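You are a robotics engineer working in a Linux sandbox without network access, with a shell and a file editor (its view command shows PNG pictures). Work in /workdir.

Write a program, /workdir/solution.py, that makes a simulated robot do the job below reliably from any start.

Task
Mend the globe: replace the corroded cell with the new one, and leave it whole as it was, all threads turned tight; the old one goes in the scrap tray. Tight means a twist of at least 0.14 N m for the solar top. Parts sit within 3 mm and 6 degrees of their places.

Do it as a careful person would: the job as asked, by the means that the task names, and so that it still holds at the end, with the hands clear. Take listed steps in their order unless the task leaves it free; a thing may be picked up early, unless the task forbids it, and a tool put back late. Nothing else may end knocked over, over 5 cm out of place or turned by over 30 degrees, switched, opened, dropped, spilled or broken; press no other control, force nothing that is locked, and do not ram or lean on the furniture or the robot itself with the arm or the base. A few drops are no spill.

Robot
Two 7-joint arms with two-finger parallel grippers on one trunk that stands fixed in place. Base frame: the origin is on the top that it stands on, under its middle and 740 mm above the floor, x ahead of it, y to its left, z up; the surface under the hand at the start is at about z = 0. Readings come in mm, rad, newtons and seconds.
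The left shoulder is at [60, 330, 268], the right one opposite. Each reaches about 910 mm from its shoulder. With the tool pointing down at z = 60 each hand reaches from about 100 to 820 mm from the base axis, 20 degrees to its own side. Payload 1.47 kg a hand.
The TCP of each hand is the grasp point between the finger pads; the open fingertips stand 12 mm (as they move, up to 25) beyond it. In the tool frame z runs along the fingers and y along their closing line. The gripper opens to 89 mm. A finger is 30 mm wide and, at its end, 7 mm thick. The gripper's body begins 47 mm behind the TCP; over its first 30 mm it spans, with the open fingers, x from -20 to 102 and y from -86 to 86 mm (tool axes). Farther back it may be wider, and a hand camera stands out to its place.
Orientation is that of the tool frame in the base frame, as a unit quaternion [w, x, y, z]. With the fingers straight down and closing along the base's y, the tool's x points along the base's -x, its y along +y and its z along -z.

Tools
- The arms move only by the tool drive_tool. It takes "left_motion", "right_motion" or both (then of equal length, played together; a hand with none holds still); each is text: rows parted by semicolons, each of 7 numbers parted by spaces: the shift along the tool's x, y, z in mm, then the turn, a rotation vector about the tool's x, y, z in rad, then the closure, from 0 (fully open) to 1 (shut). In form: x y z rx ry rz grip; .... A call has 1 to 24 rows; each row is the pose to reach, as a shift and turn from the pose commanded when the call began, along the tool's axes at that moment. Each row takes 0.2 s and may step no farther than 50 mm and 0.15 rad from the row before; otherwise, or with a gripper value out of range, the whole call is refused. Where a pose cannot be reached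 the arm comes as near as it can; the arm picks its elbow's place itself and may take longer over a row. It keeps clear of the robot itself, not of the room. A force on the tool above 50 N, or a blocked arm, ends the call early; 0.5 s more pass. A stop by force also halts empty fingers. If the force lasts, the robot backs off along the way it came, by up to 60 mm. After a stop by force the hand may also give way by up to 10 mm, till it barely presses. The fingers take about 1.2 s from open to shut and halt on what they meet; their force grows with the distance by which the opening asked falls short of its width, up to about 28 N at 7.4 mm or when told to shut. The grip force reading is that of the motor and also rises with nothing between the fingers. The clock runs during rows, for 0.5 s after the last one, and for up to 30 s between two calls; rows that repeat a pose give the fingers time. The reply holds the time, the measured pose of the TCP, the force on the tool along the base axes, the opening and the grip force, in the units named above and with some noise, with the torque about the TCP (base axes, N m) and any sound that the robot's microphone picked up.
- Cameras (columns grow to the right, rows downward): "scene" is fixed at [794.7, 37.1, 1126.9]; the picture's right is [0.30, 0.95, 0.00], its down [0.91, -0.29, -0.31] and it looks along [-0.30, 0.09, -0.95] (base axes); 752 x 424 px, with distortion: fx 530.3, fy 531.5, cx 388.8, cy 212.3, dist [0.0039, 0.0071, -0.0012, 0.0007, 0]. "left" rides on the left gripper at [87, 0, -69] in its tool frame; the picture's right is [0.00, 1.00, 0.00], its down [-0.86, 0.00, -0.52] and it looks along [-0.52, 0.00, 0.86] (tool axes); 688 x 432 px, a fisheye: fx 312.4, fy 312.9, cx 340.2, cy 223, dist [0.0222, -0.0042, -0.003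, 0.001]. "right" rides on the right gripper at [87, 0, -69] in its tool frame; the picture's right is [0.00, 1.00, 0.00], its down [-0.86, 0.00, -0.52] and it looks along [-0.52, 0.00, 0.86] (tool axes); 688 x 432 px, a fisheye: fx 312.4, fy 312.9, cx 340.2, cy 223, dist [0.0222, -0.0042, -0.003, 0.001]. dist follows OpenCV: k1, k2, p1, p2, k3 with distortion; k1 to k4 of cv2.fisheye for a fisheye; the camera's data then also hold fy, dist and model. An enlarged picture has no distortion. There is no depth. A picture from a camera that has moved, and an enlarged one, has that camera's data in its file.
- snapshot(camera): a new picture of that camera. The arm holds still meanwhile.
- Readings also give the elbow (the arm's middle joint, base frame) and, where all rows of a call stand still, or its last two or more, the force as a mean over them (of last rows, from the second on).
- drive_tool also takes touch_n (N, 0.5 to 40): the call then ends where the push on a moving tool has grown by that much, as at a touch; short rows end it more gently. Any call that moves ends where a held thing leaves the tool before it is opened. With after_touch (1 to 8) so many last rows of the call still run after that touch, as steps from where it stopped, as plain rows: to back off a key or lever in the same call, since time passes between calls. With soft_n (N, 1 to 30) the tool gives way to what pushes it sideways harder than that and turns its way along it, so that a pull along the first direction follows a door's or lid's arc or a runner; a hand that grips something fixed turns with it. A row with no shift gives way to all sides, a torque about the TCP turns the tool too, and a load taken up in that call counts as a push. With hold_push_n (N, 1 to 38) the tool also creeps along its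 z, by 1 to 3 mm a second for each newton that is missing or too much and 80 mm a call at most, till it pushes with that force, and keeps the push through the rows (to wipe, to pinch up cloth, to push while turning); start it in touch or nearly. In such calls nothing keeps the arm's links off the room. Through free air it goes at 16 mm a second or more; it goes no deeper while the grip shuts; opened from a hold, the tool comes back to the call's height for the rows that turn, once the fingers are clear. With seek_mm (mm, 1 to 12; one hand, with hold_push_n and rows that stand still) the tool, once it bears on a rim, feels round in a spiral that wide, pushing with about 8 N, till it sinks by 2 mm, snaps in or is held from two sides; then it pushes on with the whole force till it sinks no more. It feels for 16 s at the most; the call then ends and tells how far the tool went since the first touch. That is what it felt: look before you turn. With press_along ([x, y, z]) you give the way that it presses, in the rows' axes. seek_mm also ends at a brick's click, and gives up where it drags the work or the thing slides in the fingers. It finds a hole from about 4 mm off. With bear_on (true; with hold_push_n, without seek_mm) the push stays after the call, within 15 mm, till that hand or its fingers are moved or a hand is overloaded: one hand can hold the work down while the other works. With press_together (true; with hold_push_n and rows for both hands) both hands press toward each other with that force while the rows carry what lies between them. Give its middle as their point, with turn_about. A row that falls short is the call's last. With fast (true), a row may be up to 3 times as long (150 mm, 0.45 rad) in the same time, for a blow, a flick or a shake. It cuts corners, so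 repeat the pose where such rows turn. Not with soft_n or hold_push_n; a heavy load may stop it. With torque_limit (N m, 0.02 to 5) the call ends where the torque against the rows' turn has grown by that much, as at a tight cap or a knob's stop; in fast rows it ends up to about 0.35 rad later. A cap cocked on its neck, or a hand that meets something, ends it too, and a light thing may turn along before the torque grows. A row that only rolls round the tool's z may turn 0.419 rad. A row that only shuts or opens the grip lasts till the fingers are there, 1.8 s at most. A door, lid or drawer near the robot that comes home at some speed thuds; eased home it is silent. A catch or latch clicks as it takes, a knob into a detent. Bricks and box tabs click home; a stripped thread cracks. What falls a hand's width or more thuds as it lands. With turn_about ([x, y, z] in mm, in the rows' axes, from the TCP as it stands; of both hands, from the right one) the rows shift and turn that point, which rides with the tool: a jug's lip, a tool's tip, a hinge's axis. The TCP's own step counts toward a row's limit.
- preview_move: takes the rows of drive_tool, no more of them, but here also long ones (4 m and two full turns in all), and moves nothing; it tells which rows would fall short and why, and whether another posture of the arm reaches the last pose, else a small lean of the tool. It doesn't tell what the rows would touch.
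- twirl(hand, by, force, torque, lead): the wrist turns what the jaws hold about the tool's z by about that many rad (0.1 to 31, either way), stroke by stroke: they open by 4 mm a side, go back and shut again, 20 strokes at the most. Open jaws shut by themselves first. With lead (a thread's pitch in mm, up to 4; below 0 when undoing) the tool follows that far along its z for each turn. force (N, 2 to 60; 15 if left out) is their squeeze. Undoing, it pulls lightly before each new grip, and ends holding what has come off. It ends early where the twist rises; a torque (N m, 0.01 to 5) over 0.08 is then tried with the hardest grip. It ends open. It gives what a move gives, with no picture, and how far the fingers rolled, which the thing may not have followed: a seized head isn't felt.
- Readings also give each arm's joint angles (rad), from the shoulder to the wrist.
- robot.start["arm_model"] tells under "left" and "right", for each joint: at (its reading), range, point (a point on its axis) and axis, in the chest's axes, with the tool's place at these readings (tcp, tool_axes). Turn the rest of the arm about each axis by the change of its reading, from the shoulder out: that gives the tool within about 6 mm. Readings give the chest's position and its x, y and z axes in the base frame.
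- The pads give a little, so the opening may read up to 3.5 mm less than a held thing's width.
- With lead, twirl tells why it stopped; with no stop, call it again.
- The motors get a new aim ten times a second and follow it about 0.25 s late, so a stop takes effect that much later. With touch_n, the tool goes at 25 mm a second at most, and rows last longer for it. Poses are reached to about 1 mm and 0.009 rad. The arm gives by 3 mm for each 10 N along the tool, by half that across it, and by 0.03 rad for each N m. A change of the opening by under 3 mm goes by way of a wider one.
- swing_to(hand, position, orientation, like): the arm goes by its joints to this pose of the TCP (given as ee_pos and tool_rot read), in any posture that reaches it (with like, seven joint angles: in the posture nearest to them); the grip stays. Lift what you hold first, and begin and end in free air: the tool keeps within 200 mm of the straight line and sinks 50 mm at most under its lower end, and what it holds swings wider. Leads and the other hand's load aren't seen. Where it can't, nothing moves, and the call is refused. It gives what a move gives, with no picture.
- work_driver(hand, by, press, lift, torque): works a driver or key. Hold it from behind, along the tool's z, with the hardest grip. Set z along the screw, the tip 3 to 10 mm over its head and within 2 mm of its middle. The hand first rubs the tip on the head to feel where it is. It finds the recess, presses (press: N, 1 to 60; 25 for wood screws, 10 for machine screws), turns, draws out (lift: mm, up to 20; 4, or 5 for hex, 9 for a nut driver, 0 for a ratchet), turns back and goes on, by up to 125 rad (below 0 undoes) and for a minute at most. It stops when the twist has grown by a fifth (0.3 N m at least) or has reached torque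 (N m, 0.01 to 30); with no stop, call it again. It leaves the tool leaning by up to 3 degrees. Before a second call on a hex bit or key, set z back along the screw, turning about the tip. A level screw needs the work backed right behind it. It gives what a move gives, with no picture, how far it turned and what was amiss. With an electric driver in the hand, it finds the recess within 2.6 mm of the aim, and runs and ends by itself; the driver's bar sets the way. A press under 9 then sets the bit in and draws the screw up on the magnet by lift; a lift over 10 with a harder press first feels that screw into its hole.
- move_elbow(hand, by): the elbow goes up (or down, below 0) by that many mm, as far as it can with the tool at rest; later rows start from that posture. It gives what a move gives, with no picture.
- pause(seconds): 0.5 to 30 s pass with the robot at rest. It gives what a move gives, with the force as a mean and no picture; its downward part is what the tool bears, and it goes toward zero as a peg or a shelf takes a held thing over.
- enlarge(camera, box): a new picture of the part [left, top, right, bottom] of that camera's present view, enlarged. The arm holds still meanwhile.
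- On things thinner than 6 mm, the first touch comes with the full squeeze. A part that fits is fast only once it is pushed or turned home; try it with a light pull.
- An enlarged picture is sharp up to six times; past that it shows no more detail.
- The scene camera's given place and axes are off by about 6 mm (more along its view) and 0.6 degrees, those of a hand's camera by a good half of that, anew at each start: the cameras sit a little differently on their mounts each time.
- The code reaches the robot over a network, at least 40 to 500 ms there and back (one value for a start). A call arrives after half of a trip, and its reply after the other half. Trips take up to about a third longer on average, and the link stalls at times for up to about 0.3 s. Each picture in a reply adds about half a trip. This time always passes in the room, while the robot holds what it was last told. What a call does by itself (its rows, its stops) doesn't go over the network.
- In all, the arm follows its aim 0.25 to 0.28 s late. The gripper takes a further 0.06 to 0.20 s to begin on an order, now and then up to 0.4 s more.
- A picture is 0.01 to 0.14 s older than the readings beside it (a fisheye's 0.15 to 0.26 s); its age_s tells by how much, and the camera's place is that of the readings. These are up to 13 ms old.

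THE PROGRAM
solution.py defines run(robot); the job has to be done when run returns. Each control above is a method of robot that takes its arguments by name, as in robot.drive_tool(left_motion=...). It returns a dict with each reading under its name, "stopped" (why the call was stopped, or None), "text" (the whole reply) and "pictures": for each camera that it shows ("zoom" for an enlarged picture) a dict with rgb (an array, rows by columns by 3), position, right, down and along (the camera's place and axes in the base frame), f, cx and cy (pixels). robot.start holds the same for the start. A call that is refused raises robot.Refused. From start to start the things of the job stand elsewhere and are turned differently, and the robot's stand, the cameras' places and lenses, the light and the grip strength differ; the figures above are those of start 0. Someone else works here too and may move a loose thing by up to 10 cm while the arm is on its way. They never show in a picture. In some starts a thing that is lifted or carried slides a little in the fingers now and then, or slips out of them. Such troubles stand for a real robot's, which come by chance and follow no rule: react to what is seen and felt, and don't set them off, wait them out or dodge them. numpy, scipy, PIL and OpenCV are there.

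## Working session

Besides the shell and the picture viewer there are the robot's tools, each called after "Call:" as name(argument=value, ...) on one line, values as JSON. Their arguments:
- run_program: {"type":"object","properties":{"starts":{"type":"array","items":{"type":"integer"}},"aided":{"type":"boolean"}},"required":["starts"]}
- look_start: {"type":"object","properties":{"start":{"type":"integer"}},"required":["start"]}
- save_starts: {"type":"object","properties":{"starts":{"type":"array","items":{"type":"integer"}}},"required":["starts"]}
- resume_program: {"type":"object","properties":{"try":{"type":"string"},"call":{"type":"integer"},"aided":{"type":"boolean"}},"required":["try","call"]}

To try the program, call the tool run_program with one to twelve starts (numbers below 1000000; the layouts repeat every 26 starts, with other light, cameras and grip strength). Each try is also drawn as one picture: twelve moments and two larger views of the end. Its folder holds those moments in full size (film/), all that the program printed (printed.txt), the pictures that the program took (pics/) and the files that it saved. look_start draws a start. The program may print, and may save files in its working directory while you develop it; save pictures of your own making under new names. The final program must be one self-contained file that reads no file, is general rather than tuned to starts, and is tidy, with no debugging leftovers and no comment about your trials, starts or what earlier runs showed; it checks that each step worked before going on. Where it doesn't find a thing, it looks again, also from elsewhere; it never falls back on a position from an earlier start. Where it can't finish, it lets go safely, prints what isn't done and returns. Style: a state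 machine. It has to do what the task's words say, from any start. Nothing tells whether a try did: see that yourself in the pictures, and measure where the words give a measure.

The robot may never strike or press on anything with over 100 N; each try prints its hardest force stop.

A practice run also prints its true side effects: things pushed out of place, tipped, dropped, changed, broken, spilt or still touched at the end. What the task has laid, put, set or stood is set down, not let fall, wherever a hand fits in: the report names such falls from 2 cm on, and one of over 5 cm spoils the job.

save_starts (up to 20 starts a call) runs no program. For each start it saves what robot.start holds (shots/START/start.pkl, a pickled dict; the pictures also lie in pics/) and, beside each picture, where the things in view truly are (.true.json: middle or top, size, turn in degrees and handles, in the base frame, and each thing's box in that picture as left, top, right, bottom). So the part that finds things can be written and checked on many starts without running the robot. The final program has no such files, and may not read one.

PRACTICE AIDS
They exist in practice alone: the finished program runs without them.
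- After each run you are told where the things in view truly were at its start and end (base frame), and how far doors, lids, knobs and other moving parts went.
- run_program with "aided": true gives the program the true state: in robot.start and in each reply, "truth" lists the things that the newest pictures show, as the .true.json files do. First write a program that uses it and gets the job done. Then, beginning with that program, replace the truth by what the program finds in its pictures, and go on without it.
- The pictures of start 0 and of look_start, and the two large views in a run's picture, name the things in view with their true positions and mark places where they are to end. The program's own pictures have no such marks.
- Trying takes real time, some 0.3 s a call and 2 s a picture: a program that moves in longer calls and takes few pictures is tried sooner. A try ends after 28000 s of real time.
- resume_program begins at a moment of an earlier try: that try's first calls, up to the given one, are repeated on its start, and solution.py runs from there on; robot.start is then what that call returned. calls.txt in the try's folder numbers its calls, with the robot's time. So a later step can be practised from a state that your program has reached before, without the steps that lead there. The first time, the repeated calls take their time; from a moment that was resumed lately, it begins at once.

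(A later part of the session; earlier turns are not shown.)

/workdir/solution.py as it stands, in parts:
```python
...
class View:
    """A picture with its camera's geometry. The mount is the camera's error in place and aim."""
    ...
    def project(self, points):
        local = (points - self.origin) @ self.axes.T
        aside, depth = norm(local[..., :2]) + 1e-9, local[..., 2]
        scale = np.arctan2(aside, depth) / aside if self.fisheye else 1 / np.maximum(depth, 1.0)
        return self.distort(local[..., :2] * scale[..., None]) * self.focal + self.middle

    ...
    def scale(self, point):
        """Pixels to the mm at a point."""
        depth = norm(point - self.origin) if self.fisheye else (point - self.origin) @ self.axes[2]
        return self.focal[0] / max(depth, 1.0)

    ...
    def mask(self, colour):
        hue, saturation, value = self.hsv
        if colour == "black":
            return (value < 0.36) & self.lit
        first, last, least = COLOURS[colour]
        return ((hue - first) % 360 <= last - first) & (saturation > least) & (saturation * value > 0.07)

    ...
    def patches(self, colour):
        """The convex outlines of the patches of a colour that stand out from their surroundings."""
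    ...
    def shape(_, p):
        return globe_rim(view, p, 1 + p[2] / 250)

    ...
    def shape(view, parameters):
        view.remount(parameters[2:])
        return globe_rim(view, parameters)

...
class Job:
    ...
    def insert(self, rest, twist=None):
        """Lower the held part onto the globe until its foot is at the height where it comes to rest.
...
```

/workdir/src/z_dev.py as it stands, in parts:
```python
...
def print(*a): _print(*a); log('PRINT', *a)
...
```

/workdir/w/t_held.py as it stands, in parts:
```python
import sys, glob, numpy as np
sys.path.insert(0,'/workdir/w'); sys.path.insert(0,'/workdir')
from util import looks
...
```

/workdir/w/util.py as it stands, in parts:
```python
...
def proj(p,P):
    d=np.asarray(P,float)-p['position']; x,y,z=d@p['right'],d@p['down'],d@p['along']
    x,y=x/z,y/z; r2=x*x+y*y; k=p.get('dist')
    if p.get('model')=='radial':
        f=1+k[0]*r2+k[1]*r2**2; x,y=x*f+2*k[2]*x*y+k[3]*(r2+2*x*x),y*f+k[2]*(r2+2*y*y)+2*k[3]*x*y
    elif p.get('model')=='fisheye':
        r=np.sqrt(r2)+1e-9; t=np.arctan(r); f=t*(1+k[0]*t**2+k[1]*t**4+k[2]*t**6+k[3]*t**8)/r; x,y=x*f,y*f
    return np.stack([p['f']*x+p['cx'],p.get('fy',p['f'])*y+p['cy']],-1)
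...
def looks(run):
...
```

Call:
run_program(starts=[214,217,218,219,220,221,222,223,224,225,240,248])

```text
start 214: the program ran to its end; ended at 614 s after 389 calls; force stops 0; side effects: none; picture: runs/037_start214/film.png
truly, at the start (base frame, mm): globe lantern middle [116.0, -129.0, 72.0], turned -86.0 degrees; new cell middle [12.0, -141.0, 25.0], turned 171.0 degrees; solar top middle [116.0, -129.0, 156.0], turned -86.0 degrees; scrap tray top [224.0, 172.0, 4.0], turned -115.0 degrees; globe lantern leaflet middle [428.0, -352.0, 133.0], turned -71.0 degrees; cell board middle [180.0, -270.0, 12.0], turned -90.0 degrees
truly, at the end (base frame, mm): globe lantern middle [117.0, -125.0, 72.0], turned -88.0 degrees; solar top middle [117.0, -125.0, 156.0], turned -146.0 degrees; corroded cell middle [224.0, 173.0, 29.0], turned -127.0 degrees; scrap tray top [224.0, 172.0, 4.0], turned -115.0 degrees; globe lantern leaflet middle [428.0, -352.0, 133.0], turned -71.0 degrees; cell board middle [180.0, -270.0, 12.0], turned -90.0 degrees
scrap_old_cell: the corroded cell is left for the other hand
The globe is mended: new cell in, cap clicked home, top tight, old cell in the tray.

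start 217: the program ran to its end; ended at 493 s after 321 calls; force stops 0; side effects: none; picture: runs/037_start217/film.png
truly, at the start (base frame, mm): globe lantern middle [376.0, 150.0, 72.0], turned 45.0 degrees; new cell middle [502.0, 25.0, 25.0], turned 157.0 degrees; solar top middle [376.0, 150.0, 156.0], turned 45.0 degrees; scrap tray top [245.0, -39.0, 4.0], turned 61.0 degrees; scrap tray middle [245.0, -39.0, 14.0], turned 61.0 degrees; globe lantern leaflet middle [474.0, 509.0, 133.0], turned 30.0 degrees
truly, at the end (base frame, mm): globe lantern middle [377.0, 149.0, 72.0], turned 45.0 degrees; solar top middle [377.0, 149.0, 156.0], turned -22.0 degrees; corroded cell middle [245.0, -42.0, 29.0], turned 11.0 degrees; scrap tray top [245.0, -39.0, 4.0], turned 61.0 degrees; globe lantern leaflet middle [474.0, 509.0, 133.0], turned 30.0 degrees
The globe is mended: new cell in, cap clicked home, top tight, old cell in the tray.

start 218: the program ran to its end; ended at 542 s after 326 calls; force stops 0; side effects: none; picture: runs/037_start218/film.png
truly, at the start (base frame, mm): globe lantern middle [336.0, 95.0, 72.0], turned 98.0 degrees; new cell middle [464.0, 37.0, 25.0], turned 0.0 degrees; solar top middle [336.0, 95.0, 156.0], turned 98.0 degrees; scrap tray top [246.0, -89.0, 4.0], turned 48.0 degrees; globe lantern leaflet middle [462.0, 494.0, 133.0], turned 52.0 degrees; cell board middle [506.0, 239.0, 12.0], turned 32.0 degrees; scrap tray middle [246.0, -89.0, 14.0], turned 48.0 degrees
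truly, at the end (base frame, mm): globe lantern middle [336.0, 96.0, 72.0], turned 98.0 degrees; new cell middle [336.0, 95.0, 139.0], turned 81.0 degrees; solar top middle [336.0, 96.0, 156.0], turned 74.0 degrees; corroded cell middle [248.0, -89.0, 29.0], turned 86.0 degrees; scrap tray top [246.0, -89.0, 4.0], turned 48.0 degrees; globe lantern leaflet middle [462.0, 494.0, 133.0], turned 52.0 degrees
The globe is mended: new cell in, cap clicked home, top tight, old cell in the tray.

start 219: the program ran to its end; ended at 532 s after 324 calls; force stops 0; side effects: none; picture: runs/037_start219/film.png
truly, at the start (base frame, mm): globe lantern middle [486.0, 36.0, 72.0], turned 30.0 degrees; new cell middle [428.0, 194.0, 25.0], turned -137.0 degrees; solar top middle [486.0, 36.0, 156.0], turned 30.0 degrees; scrap tray top [254.0, -57.0, 4.0], turned 19.0 degrees; scrap tray middle [254.0, -57.0, 14.0], turned 19.0 degrees; cell board middle [559.0, 209.0, 12.0], turned 58.0 degrees; globe lantern leaflet middle [506.0, 508.0, 133.0], turned 31.0 degrees
truly, at the end (base frame, mm): globe lantern middle [487.0, 36.0, 72.0], turned 30.0 degrees; solar top middle [487.0, 36.0, 156.0], turned 10.0 degrees; corroded cell middle [253.0, -57.0, 29.0], turned -19.0 degrees; scrap tray top [254.0, -57.0, 4.0], turned 19.0 degrees; globe lantern leaflet middle [506.0, 508.0, 133.0], turned 31.0 degrees
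The globe is mended: new cell in, cap clicked home, top tight, old cell in the tray.

start 220: the program ran to its end; ended at 1467 s after 714 calls; force stops 0; side effects: none; picture: runs/037_start220/film.png
truly, at the start (base frame, mm): globe lantern middle [284.0, 69.0, 72.0], turned 25.0 degrees; new cell middle [411.0, 195.0, 33.0], turned -123.0 degrees; solar top middle [284.0, 69.0, 156.0], turned 25.0 degrees; scrap tray top [129.0, -61.0, 4.0], turned 54.0 degrees; globe lantern leaflet middle [365.0, 488.0, 133.0], turned 55.0 degrees; cell board middle [423.0, 239.0, 12.0], turned 40.0 degrees
truly, at the end (base frame, mm): globe lantern middle [284.0, 69.0, 72.0], turned 24.0 degrees; contact cap middle [284.0, 70.0, 158.0], turned 25.0 degrees; solar top middle [380.0, 104.0, 22.0], turned 172.0 degrees; corroded cell middle [130.0, -62.0, 29.0], turned -25.0 degrees; scrap tray top [129.0, -61.0, 4.0], turned 54.0 degrees; scrap tray middle [129.0, -61.0, 14.0], turned 54.0 degrees; cell board middle [423.0, 239.0, 12.0], turned 40.0 degrees; globe lantern leaflet middle [365.0, 488.0, 133.0], turned 55.0 degrees
take_off_top: the solar top slipped out of the hand
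put_on_top: the right arm did not get where it was sent
put_on_top: the solar top is nowhere to be seen
put_on_top: the solar top is nowhere to be seen
put_on_top: the solar top is nowhere to be seen
put_on_top: the right arm did not get where it was sent
put_on_top: the solar top is nowhere to be seen
Not finished: the solar top is not screwed tight

start 221: the program ran to its end; ended at 516 s after 345 calls; force stops 0; side effects: none; picture: runs/037_start221/film.png
truly, at the start (base frame, mm): globe lantern middle [317.0, 28.0, 72.0], turned 32.0 degrees; new cell middle [189.0, 117.0, 25.0], turned 33.0 degrees; solar top middle [317.0, 28.0, 156.0], turned 32.0 degrees; scrap tray top [137.0, -38.0, 4.0], turned 46.0 degrees; scrap tray middle [137.0, -38.0, 14.0], turned 46.0 degrees; globe lantern leaflet middle [380.0, 481.0, 133.0], turned 48.0 degrees; cell board middle [491.0, 260.0, 12.0], turned 26.0 degrees
truly, at the end (base frame, mm): globe lantern middle [318.0, 28.0, 72.0], turned 30.0 degrees; new cell middle [318.0, 29.0, 139.0], turned 78.0 degrees; contact cap middle [318.0, 28.0, 157.0], turned 22.0 degrees; solar top middle [318.0, 28.0, 156.0], turned -108.0 degrees; corroded cell middle [135.0, -38.0, 29.0], turned 62.0 degrees; scrap tray top [137.0, -38.0, 4.0], turned 46.0 degrees; globe lantern leaflet middle [380.0, 481.0, 133.0], turned 48.0 degrees; cell board middle [491.0, 260.0, 12.0], turned 26.0 degrees
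The globe is mended: new cell in, cap clicked home, top tight, old cell in the tray.

start 222: the program ran to its end; ended at 615 s after 361 calls; force stops 0; side effects: none; picture: runs/037_start222/film.png
truly, at the start (base frame, mm): globe lantern middle [155.0, 153.0, 72.0], turned 107.0 degrees; new cell middle [317.0, 116.0, 25.0], turned 49.0 degrees; solar top middle [155.0, 153.0, 156.0], turned 107.0 degrees; scrap tray top [116.0, -87.0, 4.0], turned 50.0 degrees; globe lantern leaflet middle [322.0, 504.0, 133.0], turned 58.0 degrees; cell board middle [407.0, 194.0, 12.0], turned 44.0 degrees; scrap tray middle [116.0, -87.0, 14.0], turned 50.0 degrees
truly, at the end (base frame, mm): globe lantern middle [158.0, 149.0, 72.0], turned 103.0 degrees; solar top middle [158.0, 149.0, 156.0], turned 75.0 degrees; corroded cell middle [114.0, -93.0, 29.0], turned 132.0 degrees; scrap tray top [116.0, -87.0, 4.0], turned 50.0 degrees; globe lantern leaflet middle [322.0, 504.0, 133.0], turned 58.0 degrees; cell board middle [407.0, 194.0, 12.0], turned 44.0 degrees
scrap_old_cell: the corroded cell is left for the other hand
The globe is mended: new cell in, cap clicked home, top tight, old cell in the tray.

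start 223: the program ran to its end; ended at 522 s after 346 calls; force stops 0; side effects: none; picture: runs/037_start223/film.png
truly, at the start (base frame, mm): globe lantern middle [176.0, -41.0, 72.0], turned -78.0 degrees; new cell middle [289.0, -136.0, 25.0], turned -9.0 degrees; solar top middle [176.0, -41.0, 156.0], turned -78.0 degrees; scrap tray top [192.0, 140.0, 4.0], turned -92.0 degrees; globe lantern leaflet middle [428.0, -429.0, 133.0], turned -94.0 degrees; cell board middle [204.0, -283.0, 12.0], turned -65.0 degrees; scrap tray middle [192.0, 140.0, 14.0], turned -92.0 degrees
truly, at the end (base frame, mm): globe lantern middle [176.0, -41.0, 72.0], turned -78.0 degrees; new cell middle [176.0, -41.0, 139.0], turned 127.0 degrees; contact cap middle [176.0, -41.0, 157.0], turned -38.0 degrees; solar top middle [176.0, -41.0, 156.0], turned -56.0 degrees; corroded cell middle [194.0, 139.0, 29.0], turned -67.0 degrees; scrap tray top [192.0, 140.0, 4.0], turned -92.0 degrees; globe lantern leaflet middle [428.0, -429.0, 133.0], turned -94.0 degrees; cell board middle [204.0, -283.0, 12.0], turned -65.0 degrees
The globe is mended: new cell in, cap clicked home, top tight, old cell in the tray.

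start 224: the program ran to its end; ended at 501 s after 312 calls; force stops 0; side effects: none; picture: runs/037_start224/film.png
truly, at the start (base frame, mm): globe lantern middle [479.0, -53.0, 72.0], turned -48.0 degrees; new cell middle [600.0, 81.0, 25.0], turned -122.0 degrees; solar top middle [479.0, -53.0, 156.0], turned -48.0 degrees; scrap tray top [259.0, -34.0, 4.0], turned -21.0 degrees; scrap tray middle [259.0, -34.0, 14.0], turned -21.0 degrees
truly, at the end (base frame, mm): globe lantern middle [482.0, -51.0, 72.0], turned -46.0 degrees; solar top middle [482.0, -51.0, 156.0], turned -138.0 degrees; corroded cell middle [260.0, -31.0, 29.0], turned -30.0 degrees; scrap tray top [259.0, -34.0, 4.0], turned -21.0 degrees
The globe is mended: new cell in, cap clicked home, top tight, old cell in the tray.

start 225: the program ran to its end; ended at 466 s after 329 calls; force stops 0; side effects: none; picture: runs/037_start225/film.png
truly, at the start (base frame, mm): globe lantern middle [267.0, -1.0, 72.0], turned 68.0 degrees; new cell middle [441.0, 143.0, 33.0], turned 131.0 degrees; solar top middle [267.0, -1.0, 156.0], turned 68.0 degrees; scrap tray top [99.0, -114.0, 4.0], turned 34.0 degrees; globe lantern leaflet middle [369.0, 409.0, 133.0], turned 38.0 degrees; cell board middle [398.0, 162.0, 12.0], turned 44.0 degrees
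truly, at the end (base frame, mm): globe lantern middle [268.0, 0.0, 72.0], turned 67.0 degrees; new cell middle [268.0, 0.0, 139.0], turned -155.0 degrees; solar top middle [268.0, 0.0, 156.0], turned 19.0 degrees; corroded cell middle [99.0, -114.0, 29.0], turned 42.0 degrees; scrap tray top [99.0, -114.0, 4.0], turned 34.0 degrees; globe lantern leaflet middle [369.0, 409.0, 133.0], turned 38.0 degrees
The globe is mended: new cell in, cap clicked home, top tight, old cell in the tray.

start 240: the program ran to its end; ended at 585 s after 359 calls; force stops 0; side effects: none; picture: runs/037_start240/film.png
truly, at the start (base frame, mm): globe lantern middle [116.0, -129.0, 72.0], turned -86.0 degrees; new cell middle [12.0, -141.0, 25.0], turned 171.0 degrees; solar top middle [116.0, -129.0, 156.0], turned -86.0 degrees; scrap tray top [224.0, 172.0, 4.0], turned -115.0 degrees; globe lantern leaflet middle [428.0, -352.0, 133.0], turned -71.0 degrees; scrap tray middle [224.0, 172.0, 14.0], turned -115.0 degrees; cell board middle [180.0, -270.0, 12.0], turned -90.0 degrees
truly, at the end (base frame, mm): globe lantern middle [114.0, -128.0, 72.0], turned -88.0 degrees; contact cap middle [114.0, -128.0, 157.0], turned -151.0 degrees; solar top middle [114.0, -128.0, 156.0], turned -123.0 degrees; corroded cell middle [225.0, 175.0, 29.0], turned -78.0 degrees; scrap tray top [224.0, 172.0, 4.0], turned -115.0 degrees; globe lantern leaflet middle [428.0, -352.0, 133.0], turned -71.0 degrees; cell board middle [180.0, -270.0, 12.0], turned -90.0 degrees
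scrap_old_cell: the corroded cell is left for the other hand
The globe is mended: new cell in, cap clicked home, top tight, old cell in the tray.

start 248: the program ran to its end; ended at 594 s after 375 calls; force stops 0; side effects: none; picture: runs/037_start248/film.png
truly, at the start (base frame, mm): globe lantern middle [155.0, 153.0, 72.0], turned 107.0 degrees; new cell middle [317.0, 116.0, 25.0], turned 49.0 degrees; solar top middle [155.0, 153.0, 156.0], turned 107.0 degrees; scrap tray top [116.0, -87.0, 4.0], turned 50.0 degrees; globe lantern leaflet middle [322.0, 504.0, 133.0], turned 58.0 degrees; cell board middle [407.0, 194.0, 12.0], turned 44.0 degrees; scrap tray middle [116.0, -87.0, 14.0], turned 50.0 degrees
truly, at the end (base frame, mm): globe lantern middle [156.0, 150.0, 72.0], turned 106.0 degrees; solar top middle [156.0, 150.0, 156.0], turned 77.0 degrees; corroded cell middle [116.0, -84.0, 29.0], turned 142.0 degrees; scrap tray top [116.0, -87.0, 4.0], turned 50.0 degrees; globe lantern leaflet middle [322.0, 504.0, 133.0], turned 58.0 degrees; cell board middle [407.0, 194.0, 12.0], turned 44.0 degrees
scrap_old_cell: the corroded cell is left for the other hand
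The globe is mended: new cell in, cap clicked home, top tight, old cell in the tray.
```

View /workdir/runs/037_start220/film.png

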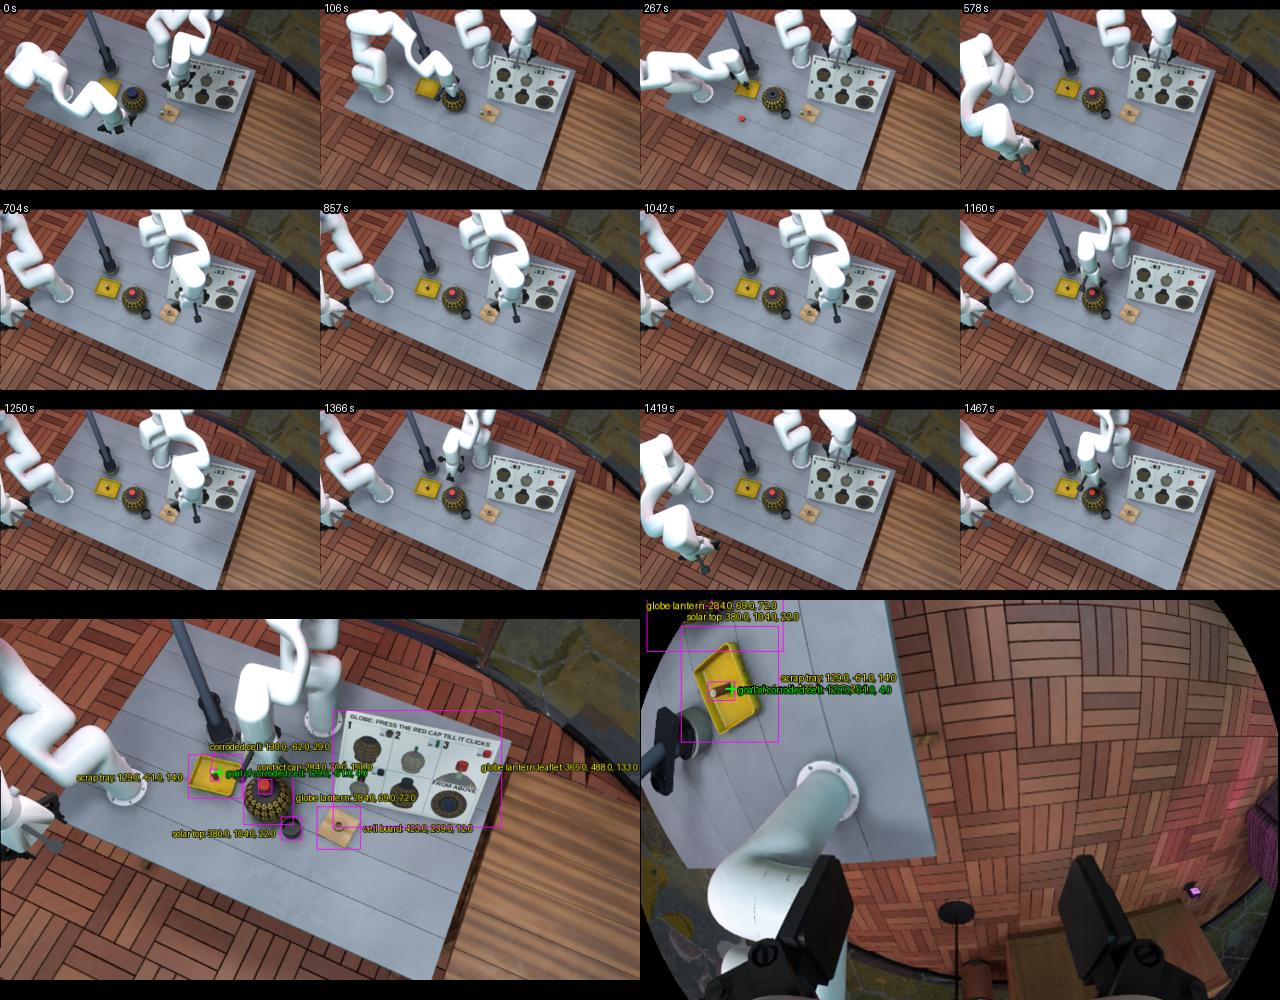

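```bash
cd /workdir && ls runs/037_start220/pics | grep png | tr '\n' ' '; echo; head -5 runs/037_start220/calls.txt | cut -c1-200; grep -n snapshot runs/037_start220/calls.txt | cut -c1-70 | tr '\n' ';' | cut -c1-6000
```

```text
000_left.png 000_right.png 000_scene.png 006_scene.png 008_left.png 010_right.png 014_right.png 018_right.png 022_right.png 027_right.png 031_right.png 035_right.png 064_right.png 082_right.png 116_right.png 117_scene.png 144_right.png 147_right.png 163_right.png 172_right.png 175_right.png 180_right.png 183_right.png 186_right.png 203_right.png 221_right.png 226_right.png 229_right.png 242_right.png 266_right.png 270_right.png 272_right.png 273_scene.png 277_right.png 285_left.png 286_scene.png 289_left.png 292_left.png 295_left.png 299_left.png 302_left.png 307_left.png 313_right.png 314_scene.png 318_right.png 324_left.png 325_scene.png 331_right.png 337_right.png 338_scene.png 344_left.png 350_left.png 351_scene.png 366_right.png 367_scene.png 373_left.png 375_left.png 376_scene.png 380_left.png 384_left.png 385_scene.png 390_right.png 391_scene.png 397_left.png 398_scene.png 403_right.png 404_scene.png 411_left.png 412_scene.png 418_right.png 419_scene.png 428_left.png 429_scene.png 433_left.png 435_left.png 436_scene.png 442_right.png 449_left.png 450_scene.png 454_left.png 459_right.png 460_scene.png 464_right.png 470_left.png 471_scene.png 477_right.png 482_right.png 483_scene.png 490_left.png 496_left.png 497_scene.png 505_right.png 510_right.png 511_scene.png 518_right.png 519_scene.png 523_right.png 525_right.png 526_scene.png 530_right.png 537_left.png 538_scene.png 542_left.png 547_right.png 548_scene.png 552_right.png 558_left.png 559_scene.png 565_right.png 570_right.png 571_scene.png 575_right.png 582_left.png 583_scene.png 591_right.png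 596_right.png 597_scene.png 603_left.png 611_left.png 612_scene.png 616_left.png 618_left.png 619_scene.png 625_right.png 632_left.png 633_scene.png 637_left.png 642_right.png 643_scene.png 647_right.png 653_left.png 654_scene.png 660_right.png 665_right.png 666_scene.png 673_left.png 679_left.png 680_scene.png 694_right.png 695_scene.png 701_left.png 703_left.png 704_scene.png 708_left.png 712_left.png 713_scene.png 718_right.png 719_scene.png 725_left.png 726_scene.png 731_right.png 732_scene.png 739_left.png 740_scene.png 746_right.png 747_scene.png 756_left.png 757_scene.png 
1 5.9 s drive_tool
2 7.6 s move_elbow
3 13.5 s drive_tool
4 13.9 s snapshot
5 15.6 s pause
4:4 13.9 s snapshot;6:6 16.0 s snapshot;8:8 18.1 s snapshot;11:11 30.4 s snapshot;14:14 38.0 s snapshot;17:17 43.7 s snapshot;21:21 52.2 s snapshot;24:24 58.0 s snapshot;27:27 65.0 s snapshot;49:49 105.9 s snapshot;64:64 132.0 s snapshot;93:93 179.5 s snapshot;94:94 180.3 s snapshot;117:117 226.0 s snapshot;120:120 229.8 s snapshot;134:134 254.7 s snapshot;142:142 269.1 s snapshot;145:145 274.9 s snapshot;149:149 282.9 s snapshot;152:152 287.5 s snapshot;155:155 293.3 s snapshot;170:170 319.5 s snapshot;187:187 356.5 s snapshot;191:191 365.4 s snapshot;194:194 371.1 s snapshot;206:206 393.4 s snapshot;228:228 430.4 s snapshot;232:232 438.1 s snapshot;234:234 440.2 s snapshot;235:235 440.9 s snapshot;239:239 448.8 s snapshot;246:246 467.6 s snapshot;247:247 468.4 s snapshot;250:250 473.5 s snapshot;253:253 481.3 s snapshot;256:256 487.1 s snapshot;259:259 494.2 s snapshot;262:262 500.0 s snapshot;267:267 513.8 s snapshot;272:272 525.9 s snapshot;273:273 526.5 s snapshot;277:277 533.9 s snapshot;283:283 547.1 s snapshot;284:284 547.7 s snapshot;290:290 565.4 s snapshot;295:295 577.8 s snapshot;296:296 578.4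 s snapshot;302:302 592.1 s snapshot;308:308 605.4 s snapshot;309:309 606.0 s snapshot;323:323 640.6 s snapshot;324:324 641.4 s snapshot;330:330 658.5 s snapshot;332:332 660.6 s snapshot;333:333 661.3 s snapshot;337:337 668.5 s snapshot;341:341 676.7 s snapshot;342:342 677.4 s snapshot;347:347 689.5 s snapshot;348:348 690.1 s snapshot;354:354 703.5 s snapshot;355:355 704.2 s snapshot;360:360 714.7 s snapshot;361:361 715.3 s snapshot;368:368 730.1 s snapshot;369:369 730.8 s snapshot;375:375 744.5 s snapshot;376:376 745.1 s snapshot;385:385 763.5 s snapshot;386:386 764.4 s snapshot;390:390 771.5 s snapshot;392:392 773.8 s snapshot;393:393 774.5 s snapshot;399:399 791.8 s snapshot;406:406 812.0 s snapshot;407:407 812.6 s snapshot;411:411 821.8 s snapshot;416:416 833.9 s snapshot;417:417 834.5 s snapshot;421:421 842.5 s snapshot;427:427 856.1 s snapshot;428:428 856.8 s snapshot;434:434 873.7 s snapshot;439:439 885.8 s snapshot;440:440 886.5 s snapshot;447:447 903.9 s snapshot;453:453 917.8 s snapshot;454:454 918.4 s snapshot;462:462 937.8 s snapshot;467:467 949.1 s snapshot;468:468 949.8 s snapshot;475:475 961.8 s snapshot;476:476 962.6 s snapshot;480:480 969.3 s snapshot;482:482 971.6 s snapshot;483:483 972.2 s snapshot;487:487 979.2 s snapshot;494:494 997.7 s snapshot;495:495 998.3 s snapshot;499:499 1007.6 s snapshot;504:504 1019.8 s snapshot;505:505 1020.4 s snapshot;509:509 1028.3 s snapshot;515:515 1041.8 s snapshot;516:516 1042.5 s snapshot;522:522 1059.6 s snapshot;527:527 1071.1 s snapshot;528:528 1071.7 s snapshot;532:532 1080.6 s snapshot;539:539 1098.2 s snapshot;540:540 1098.8 s snapshot;548:548 1117.6 s snapshot;553:553 1128.6 s snapshot;554:554 1129.3 s snapshot;560:560 1143.9 s snapshot;568:568 1159.5 s snapshot;569:569 1160.2 s snapshot;573:573 1167.1 s snapshot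;575:575 1169.2 s snapshot;576:576 1169.8 s snapshot;582:582 1187.1 s snapshot;589:589 1205.6 s snapshot;590:590 1206.3 s snapshot;594:594 1215.5 s snapshot;599:599 1227.6 s snapshot;600:600 1228.3 s snapshot;604:604 1236.1 s snapshot;610:610 1249.2 s snapshot;611:611 1250.0 s snapshot;617:617 1267.7 s snapshot;622:622 1279.1 s snapshot;623:623 1279.7 s snapshot;630:630 1296.9 s snapshot;636:636 1310.6 s snapshot;637:637 1311.2 s snapshot;651:651 1345.6 s snapshot;652:652 1346.3 s snapshot;658:658 1363.2 s snapshot;660:660 1365.3 s snapshot;661:661 1366.0 s snapshot;665:665 1373.2 s snapshot;669:669 1381.2 s snapshot;670:670 1381.8 s snapshot;675:675 1393.7 s snapshot;676:676 1394.3 s snapshot;682:682 1407.3 s snapshot;683:683 1408.0 s snapshot;688:688 1418.5 s snapshot;689:689 1419.2 s snapshot;696:696 1433.7 s snapshot;697:697 1434.4 s snapshot;703:703 1447.5 s snapshot;704:704 1448.1 s snapshot;713:713 1466.3 s snapshot;714:714 1467.1 s snapshot;
```

```bash
cd /workdir && cat w/util.py; cat runs/037_start220/pics/116_right.json | head -c 900; cat > w/t220.py <<'E'
import sys; sys.path.insert(0,'/workdir'); sys.path.insert(0,'/workdir/w')
import json, glob, numpy as np, cv2
from PIL import Image
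import solution as S
def load(p):
    d=json.load(open(p[:-4]+'.json')); d['rgb']=np.array(Image.open(p).convert('RGB'))
    for k in ('position','right','down','along'): d[k]=np.array(d[k],float)
    return d
T=np.array([380,104,22.]); tiles=[]
for p in sorted(glob.glob('runs/037_start220/pics/*.png')):
    n=int(p.split('/')[-1][:3])
    if n<116 or n>352: continue
    v=S.View(load(p)); u=v.project(T); s=v.scale(T)
    if not (0<u[0]<v.picture['rgb'].shape[1] and 0<u[1]<v.picture['rgb'].shape[0]): continue
    r=110*s; M=np.array([[80/r,0,80-80/r*u[0]],[0,80/r,80-80/r*u[1]]])
    im=v.picture['rgb'].copy(); m=(v.mask('black')*255).astype(np.uint8)
    a=cv2.warpAffine(im,M,(160,160)); b=cv2.cvtColor(cv2.warpAffine(m,M,(160,160)),cv2.COLOR_GRAY2RGB)
    for o in v.patches('black'): cv2.polylines(b,[(o@M[:,:2].T+M[:,2]).astype(np.int32)],True,(255,0,0),1)
    cv2.putText(a,p.split('/')[-1][:-4],(2,12),0,0.4,(255,255,0)); tiles.append(np.hstack([a,b]))
while len(tiles)%4: tiles.append(tiles[0]*0)
Image.fromarray(np.vstack([np.hstack(tiles[i:i+4]) for i in range(0,len(tiles),4)])).save('w/t220.png'); print(len(tiles))
E
python w/t220.py
```

```text
import pickle, json, numpy as np, cv2
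def load(s):
    d=pickle.load(open(f'/workdir/shots/{s}/start.pkl','rb')); T={}
    for ss in (s,s%26,s%26+26):
        for c in ('scene','left','right'):
            try:
                for t in json.load(open(f'/workdir/shots/{ss}/pics/000_{c}.true.json'))['things']:
                    t['c']=np.array(t.get('centre',t.get('top'))); T.setdefault(t['name'],t)
            except FileNotFoundError: pass
    return d,T
def proj(p,P):
    d=np.asarray(P,float)-p['position']; x,y,z=d@p['right'],d@p['down'],d@p['along']
    x,y=x/z,y/z; r2=x*x+y*y; k=p.get('dist')
    if p.get('model')=='radial':
        f=1+k[0]*r2+k[1]*r2**2; x,y=x*f+2*k[2]*x*y+k[3]*(r2+2*x*x),y*f+k[2]*(r2+2*y*y)+2*k[3]*x*y
    elif p.get('model')=='fisheye':
        r=np.sqrt(r2)+1e-9; t=np.arctan(r); f=t*(1+k[0]*t**2+k[1]*t**4+k[2]*t**6+k[3]*t**8)/r; x,y=x*f,y*f
    return np.stack([p['f']*x+p['cx'],p.get('fy',p['f'])*y+p['cy']],-1)
import glob, os
def looks(run):
    L=[]
    with open(run+'/looks.pkl','rb') as f:
        while True:
            try: L.append(pickle.load(f))
            except EOFError: break
    F=[x for x in sorted(glob.glob(run+'/pics/*.png')) if '/000_' not in x]
    out=[]; 
    for l in L:
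        while F:
            f=F.pop(0); j=json.load(open(f[:-3]+'json'))
            if l['cam'] in f.split('/')[-1] and np.allclose(j['position'],l['pic']['position'],atol=.11): break
        l['file']=f; l['pic']['rgb']=cv2.imread(f)[:,:,::-1].copy(); out.append(l)
    return out
{"position": [234.0, 94.3, 320.5], "right": [0.4176, 0.9086, 0.0007], "down": [0.7779, -0.3579, 0.5166], "along": [0.4696, -0.2152, -0.8563], "f": 312.4, "cx": 340.2, "cy": 223.0, "fy": 312.9, "dist": [0.0222, -0.0042, -0.003, 0.001], "model": "fisheye", "age_s": 0.17}36
```

View /workdir/w/t220.png

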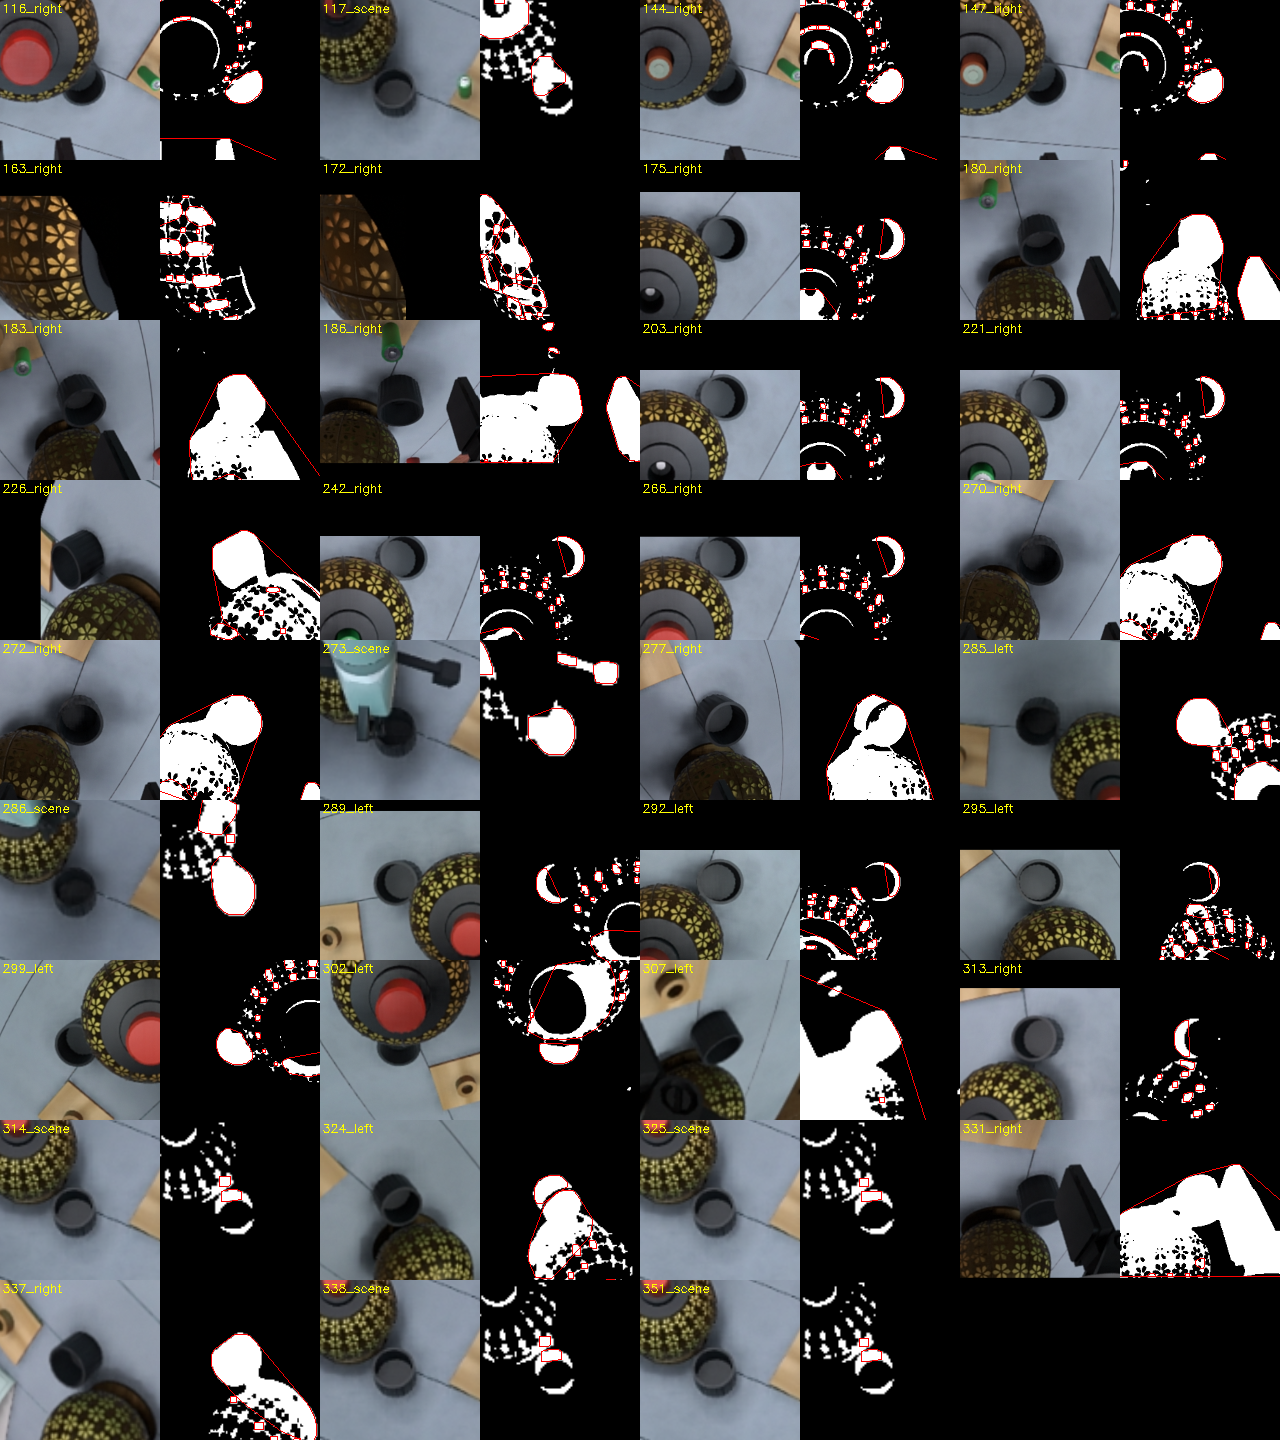

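```bash
cd /workdir && cp -r src src_bak_037 && cat w/x_drop.py; cat w/ed.py; grep -l "solar top slipped" runs/*/printed.txt | tr '\n' ' '; echo; python - <<'E'
import glob,pickle
for d in sorted(glob.glob('runs/*/looks.pkl')):
    n=0;t=0;tl=set()
    with open(d,'rb') as f:
        while True:
            try: l=pickle.load(f)
            except EOFError: break
            except Exception as e: break
            n+=1
            for x in l.get('truth') or []:
                if x['name']=='solar top' and x['centre'][2]<40: t+=1; tl.add(round(x.get('tilt',0)/10)*10)
    if t: print(d.split('/')[1],n,t,tl,end=' | ')
E
```

```text
# ======================= practice only: open the fingers during chosen carries
_rng = np.random.default_rng(int(abs(np.sum([1])) ))
_S = dict(carry=-1, plan={}, follows=0)
_lift0, _follow0 = Job.lift, Hand.follow
def _drop(h):
    log('DROP', h.hold.part.name, h.position)
    h.link.call('drive_tool', **{f'{h.name}_motion': f'0 0 0 0 0 0 {max(0, 1 - (h.hold.width + 12) / 89):.2f}'})
    h.drive([np.zeros(6)])
def _lift(self):
    _lift0(self); part = self.hand.hold.part
    who = [f.name for f in _tb.extract_stack()]
    key = (part.name, 'fetch' in who)
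    _S['phase'] = None if 'recover' in who or '_pu' in who or self.hand.hold.twists is not TWISTS else _S['plan'].pop(key, None)
    if _S['phase'] == 0: _S['phase'] = None; _drop(self.hand)
def _follow(self, postures):
    if self.loaded and _S.get('phase') and len(postures) > 5:
        k = max(2, int(len(postures) * _S['phase'])); _S['phase'] = None
        _follow0(self, postures[:k]); _drop(self)
    _follow0(self, postures)
Job.lift, Hand.follow = _lift, _follow
_run0 = run
def run(robot):
    rng = np.random.default_rng(int(abs(sum(robot.start['left_ee_pos']) + sum(robot.start['right_ee_pos'])) * 10))
    keys = [('solar top', False), ('contact cap', False), ('corroded cell', False), ('new cell', True), ('contact cap', True), ('solar top', True)]
    for i in rng.choice(6, 2, replace=False):
        _S['plan'][keys[i]] = rng.choice([0.2, 0.4, 0.6] if keys[i][1] else [0.3, 0.5, 0.7])
    log('PLAN', _S['plan'])
    _run0(robot)
def sub(f,a,b):
    f='/workdir/src/'+f; s=open(f).read(); assert s.count(a)==1,(s.count(a),a[:60]); open(f,'w').write(s.replace(a,b))
def between(f,a,b,new):
    f='/workdir/src/'+f; s=open(f).read(); assert s.count(a)==1,(s.count(a),a); i=s.index(a); j=s.index(b,i+1) if b else len(s); open(f,'w').write(s[:i]+new+s[j:])
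A,B,C,D='a_vision.py','b_motion.py','c_job.py','z_dev.py'
runs/018_start10/printed.txt runs/024_start52/printed.txt runs/024_start55/printed.txt runs/024_start57/printed.txt runs/024_start61/printed.txt runs/025_start52/printed.txt runs/025_start58/printed.txt runs/025_start60/printed.txt runs/025_start63/printed.txt runs/025_start64/printed.txt runs/026_start63/printed.txt runs/026_start68/printed.txt runs/026_start69/printed.txt runs/026_start70/printed.txt runs/026_start71/printed.txt runs/028_start114/printed.txt runs/037_start220/printed.txt 
013_start13 36 27 {0} | 013_start14 35 26 {0} | 013_start15 25 20 {0} | 013_start16 35 25 {0} | 013_start17 35 26 {0} | 013_start18 35 26 {0} | 013_start20 35 26 {0} | 013_start21 36 26 {0} | 013_start24 36 27 {0} | 013_start25 35 26 {0} | 013_start29 36 27 {0} | 013_start6 24 18 {0} | 014_start17 55 25 {0} | 015_start0 36 21 {0} | 015_start16 49 21 {0} | 015_start17 81 68 {0} | 015_start24 41 26 {0} | 016_start17 44 26 {0} | 016_start40 60 49 {0} | 016_start47 70 18 {0, 110} | 016_start49 116 94 {0, 110} | 016_start6 38 27 {0} | 016_start8 36 22 {0} | 017_start10 57 44 {0, 90} | 018_start10 38 27 {0, 90} | 018_start35 40 27 {0, 90} | 021_start27 45 32 {0} | 021_start28 31 16 {0} | 021_start30 40 24 {0} | 021_start31 32 17 {0} | 021_start40 36 21 {0} | 021_start47 32 17 {0} | 021_start49 31 16 {0} | 021_start6 35 20 {0} | 024_start52 58 47 {0, 90} | 024_start54 31 20 {0} | 024_start55 44 29 {0} | 024_start57 36 21 {0} | 024_start59 58 43 {0} | 024_start61 41 26 {0} | 025_start52 44 29 {0} | 025_start54 36 21 {0} | 025_start58 40 25 {0} | 025_start60 47 31 {0} | 025_start63 56 45 {0} | 025_start64 39 24 {0} | 025_start66 44 33 {0} | 025_start67 57 43 {0} | 026_start63 36 21 {0} | 026_start66 54 39 {0} | 026_start67 44 30 {0} | 026_start68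 42 31 {0} | 026_start69 157 130 {90} | 026_start70 45 30 {0} | 026_start71 36 21 {0} | 026_start72 38 23 {0} | 027_start68 44 44 {0} | 
```

```bash
cd /workdir && cat > w/corpus_top.py <<'E'
import sys; sys.path.insert(0,'/workdir'); sys.path.insert(0,'/workdir/w')
import glob, re, pickle, json, numpy as np, util
from PIL import Image
C=[]
for d in sorted(glob.glob('runs/0[12][0-9]_*/looks.pkl')):
    run=d[:-10]; n=int(run[5:8])
    if n<16: continue
    try: L=util.looks(run)
    except Exception as e: print(run,e); continue
    log=open(run+'/log.txt').read(); m=re.search(r'leaf=\[([^\]]*)\]',log)
    leaf=np.array(m.group(1).split(),float) if m else None
    for l in L:
        T={t['name']:t for t in l.get('truth') or []}
        if 'T' not in l or 'globe lantern' not in l['T']: continue
        top=T.get('solar top'); top=top if top and top['centre'][2]<45 else None
        last=l['T'].get('solar top')
        l['pic'].pop('rgb')
        C.append(dict(file=l['file'],pic=l['pic'],mount=l['mount'],leaf=leaf,globe=np.array(l['T']['globe lantern']['centre'],float)*[1,1,0],top=None if top is None else np.array(top['centre'],float),last=np.array(last['centre'],float) if last else None,tilt=top and top.get('tilt'),who=l.get('who'),start=int(run.split('start')[1])))
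leaf=None
for p in sorted(glob.glob('runs/037_start220/pics/*.png')):
    n=int(p.split('/')[-1][:3])
    if n<116: continue
    d=json.load(open(p[:-4]+'.json'))
    for k in ('position','right','down','along'): d[k]=np.array(d[k],float)
    m=re.search(r'leaf=\[([^\]]*)\]',open('runs/034_start142/log.txt').read())
    C.append(dict(file=p,pic=d,mount=np.zeros(6),leaf=np.array(m.group(1).split(),float),globe=np.array([284,69,0.]),top=np.array([380,104,22.]),last=np.array([380,104,22.]),tilt=180,who=[],start=220))
pickle.dump(C,open('w/corpus_top.pkl','wb')); print(len(C), sum(c['top'] is not None for c in C))
E
python w/corpus_top.py; ls shots | tr '\n' ' '; nproc
```

```text
2052 1447
0 1 10 11 12 13 14 15 16 17 18 19 2 20 21 22 23 24 25 26 27 28 29 3 30 31 32 33 34 35 36 37 38 39 4 5 6 7 8 9 2
```

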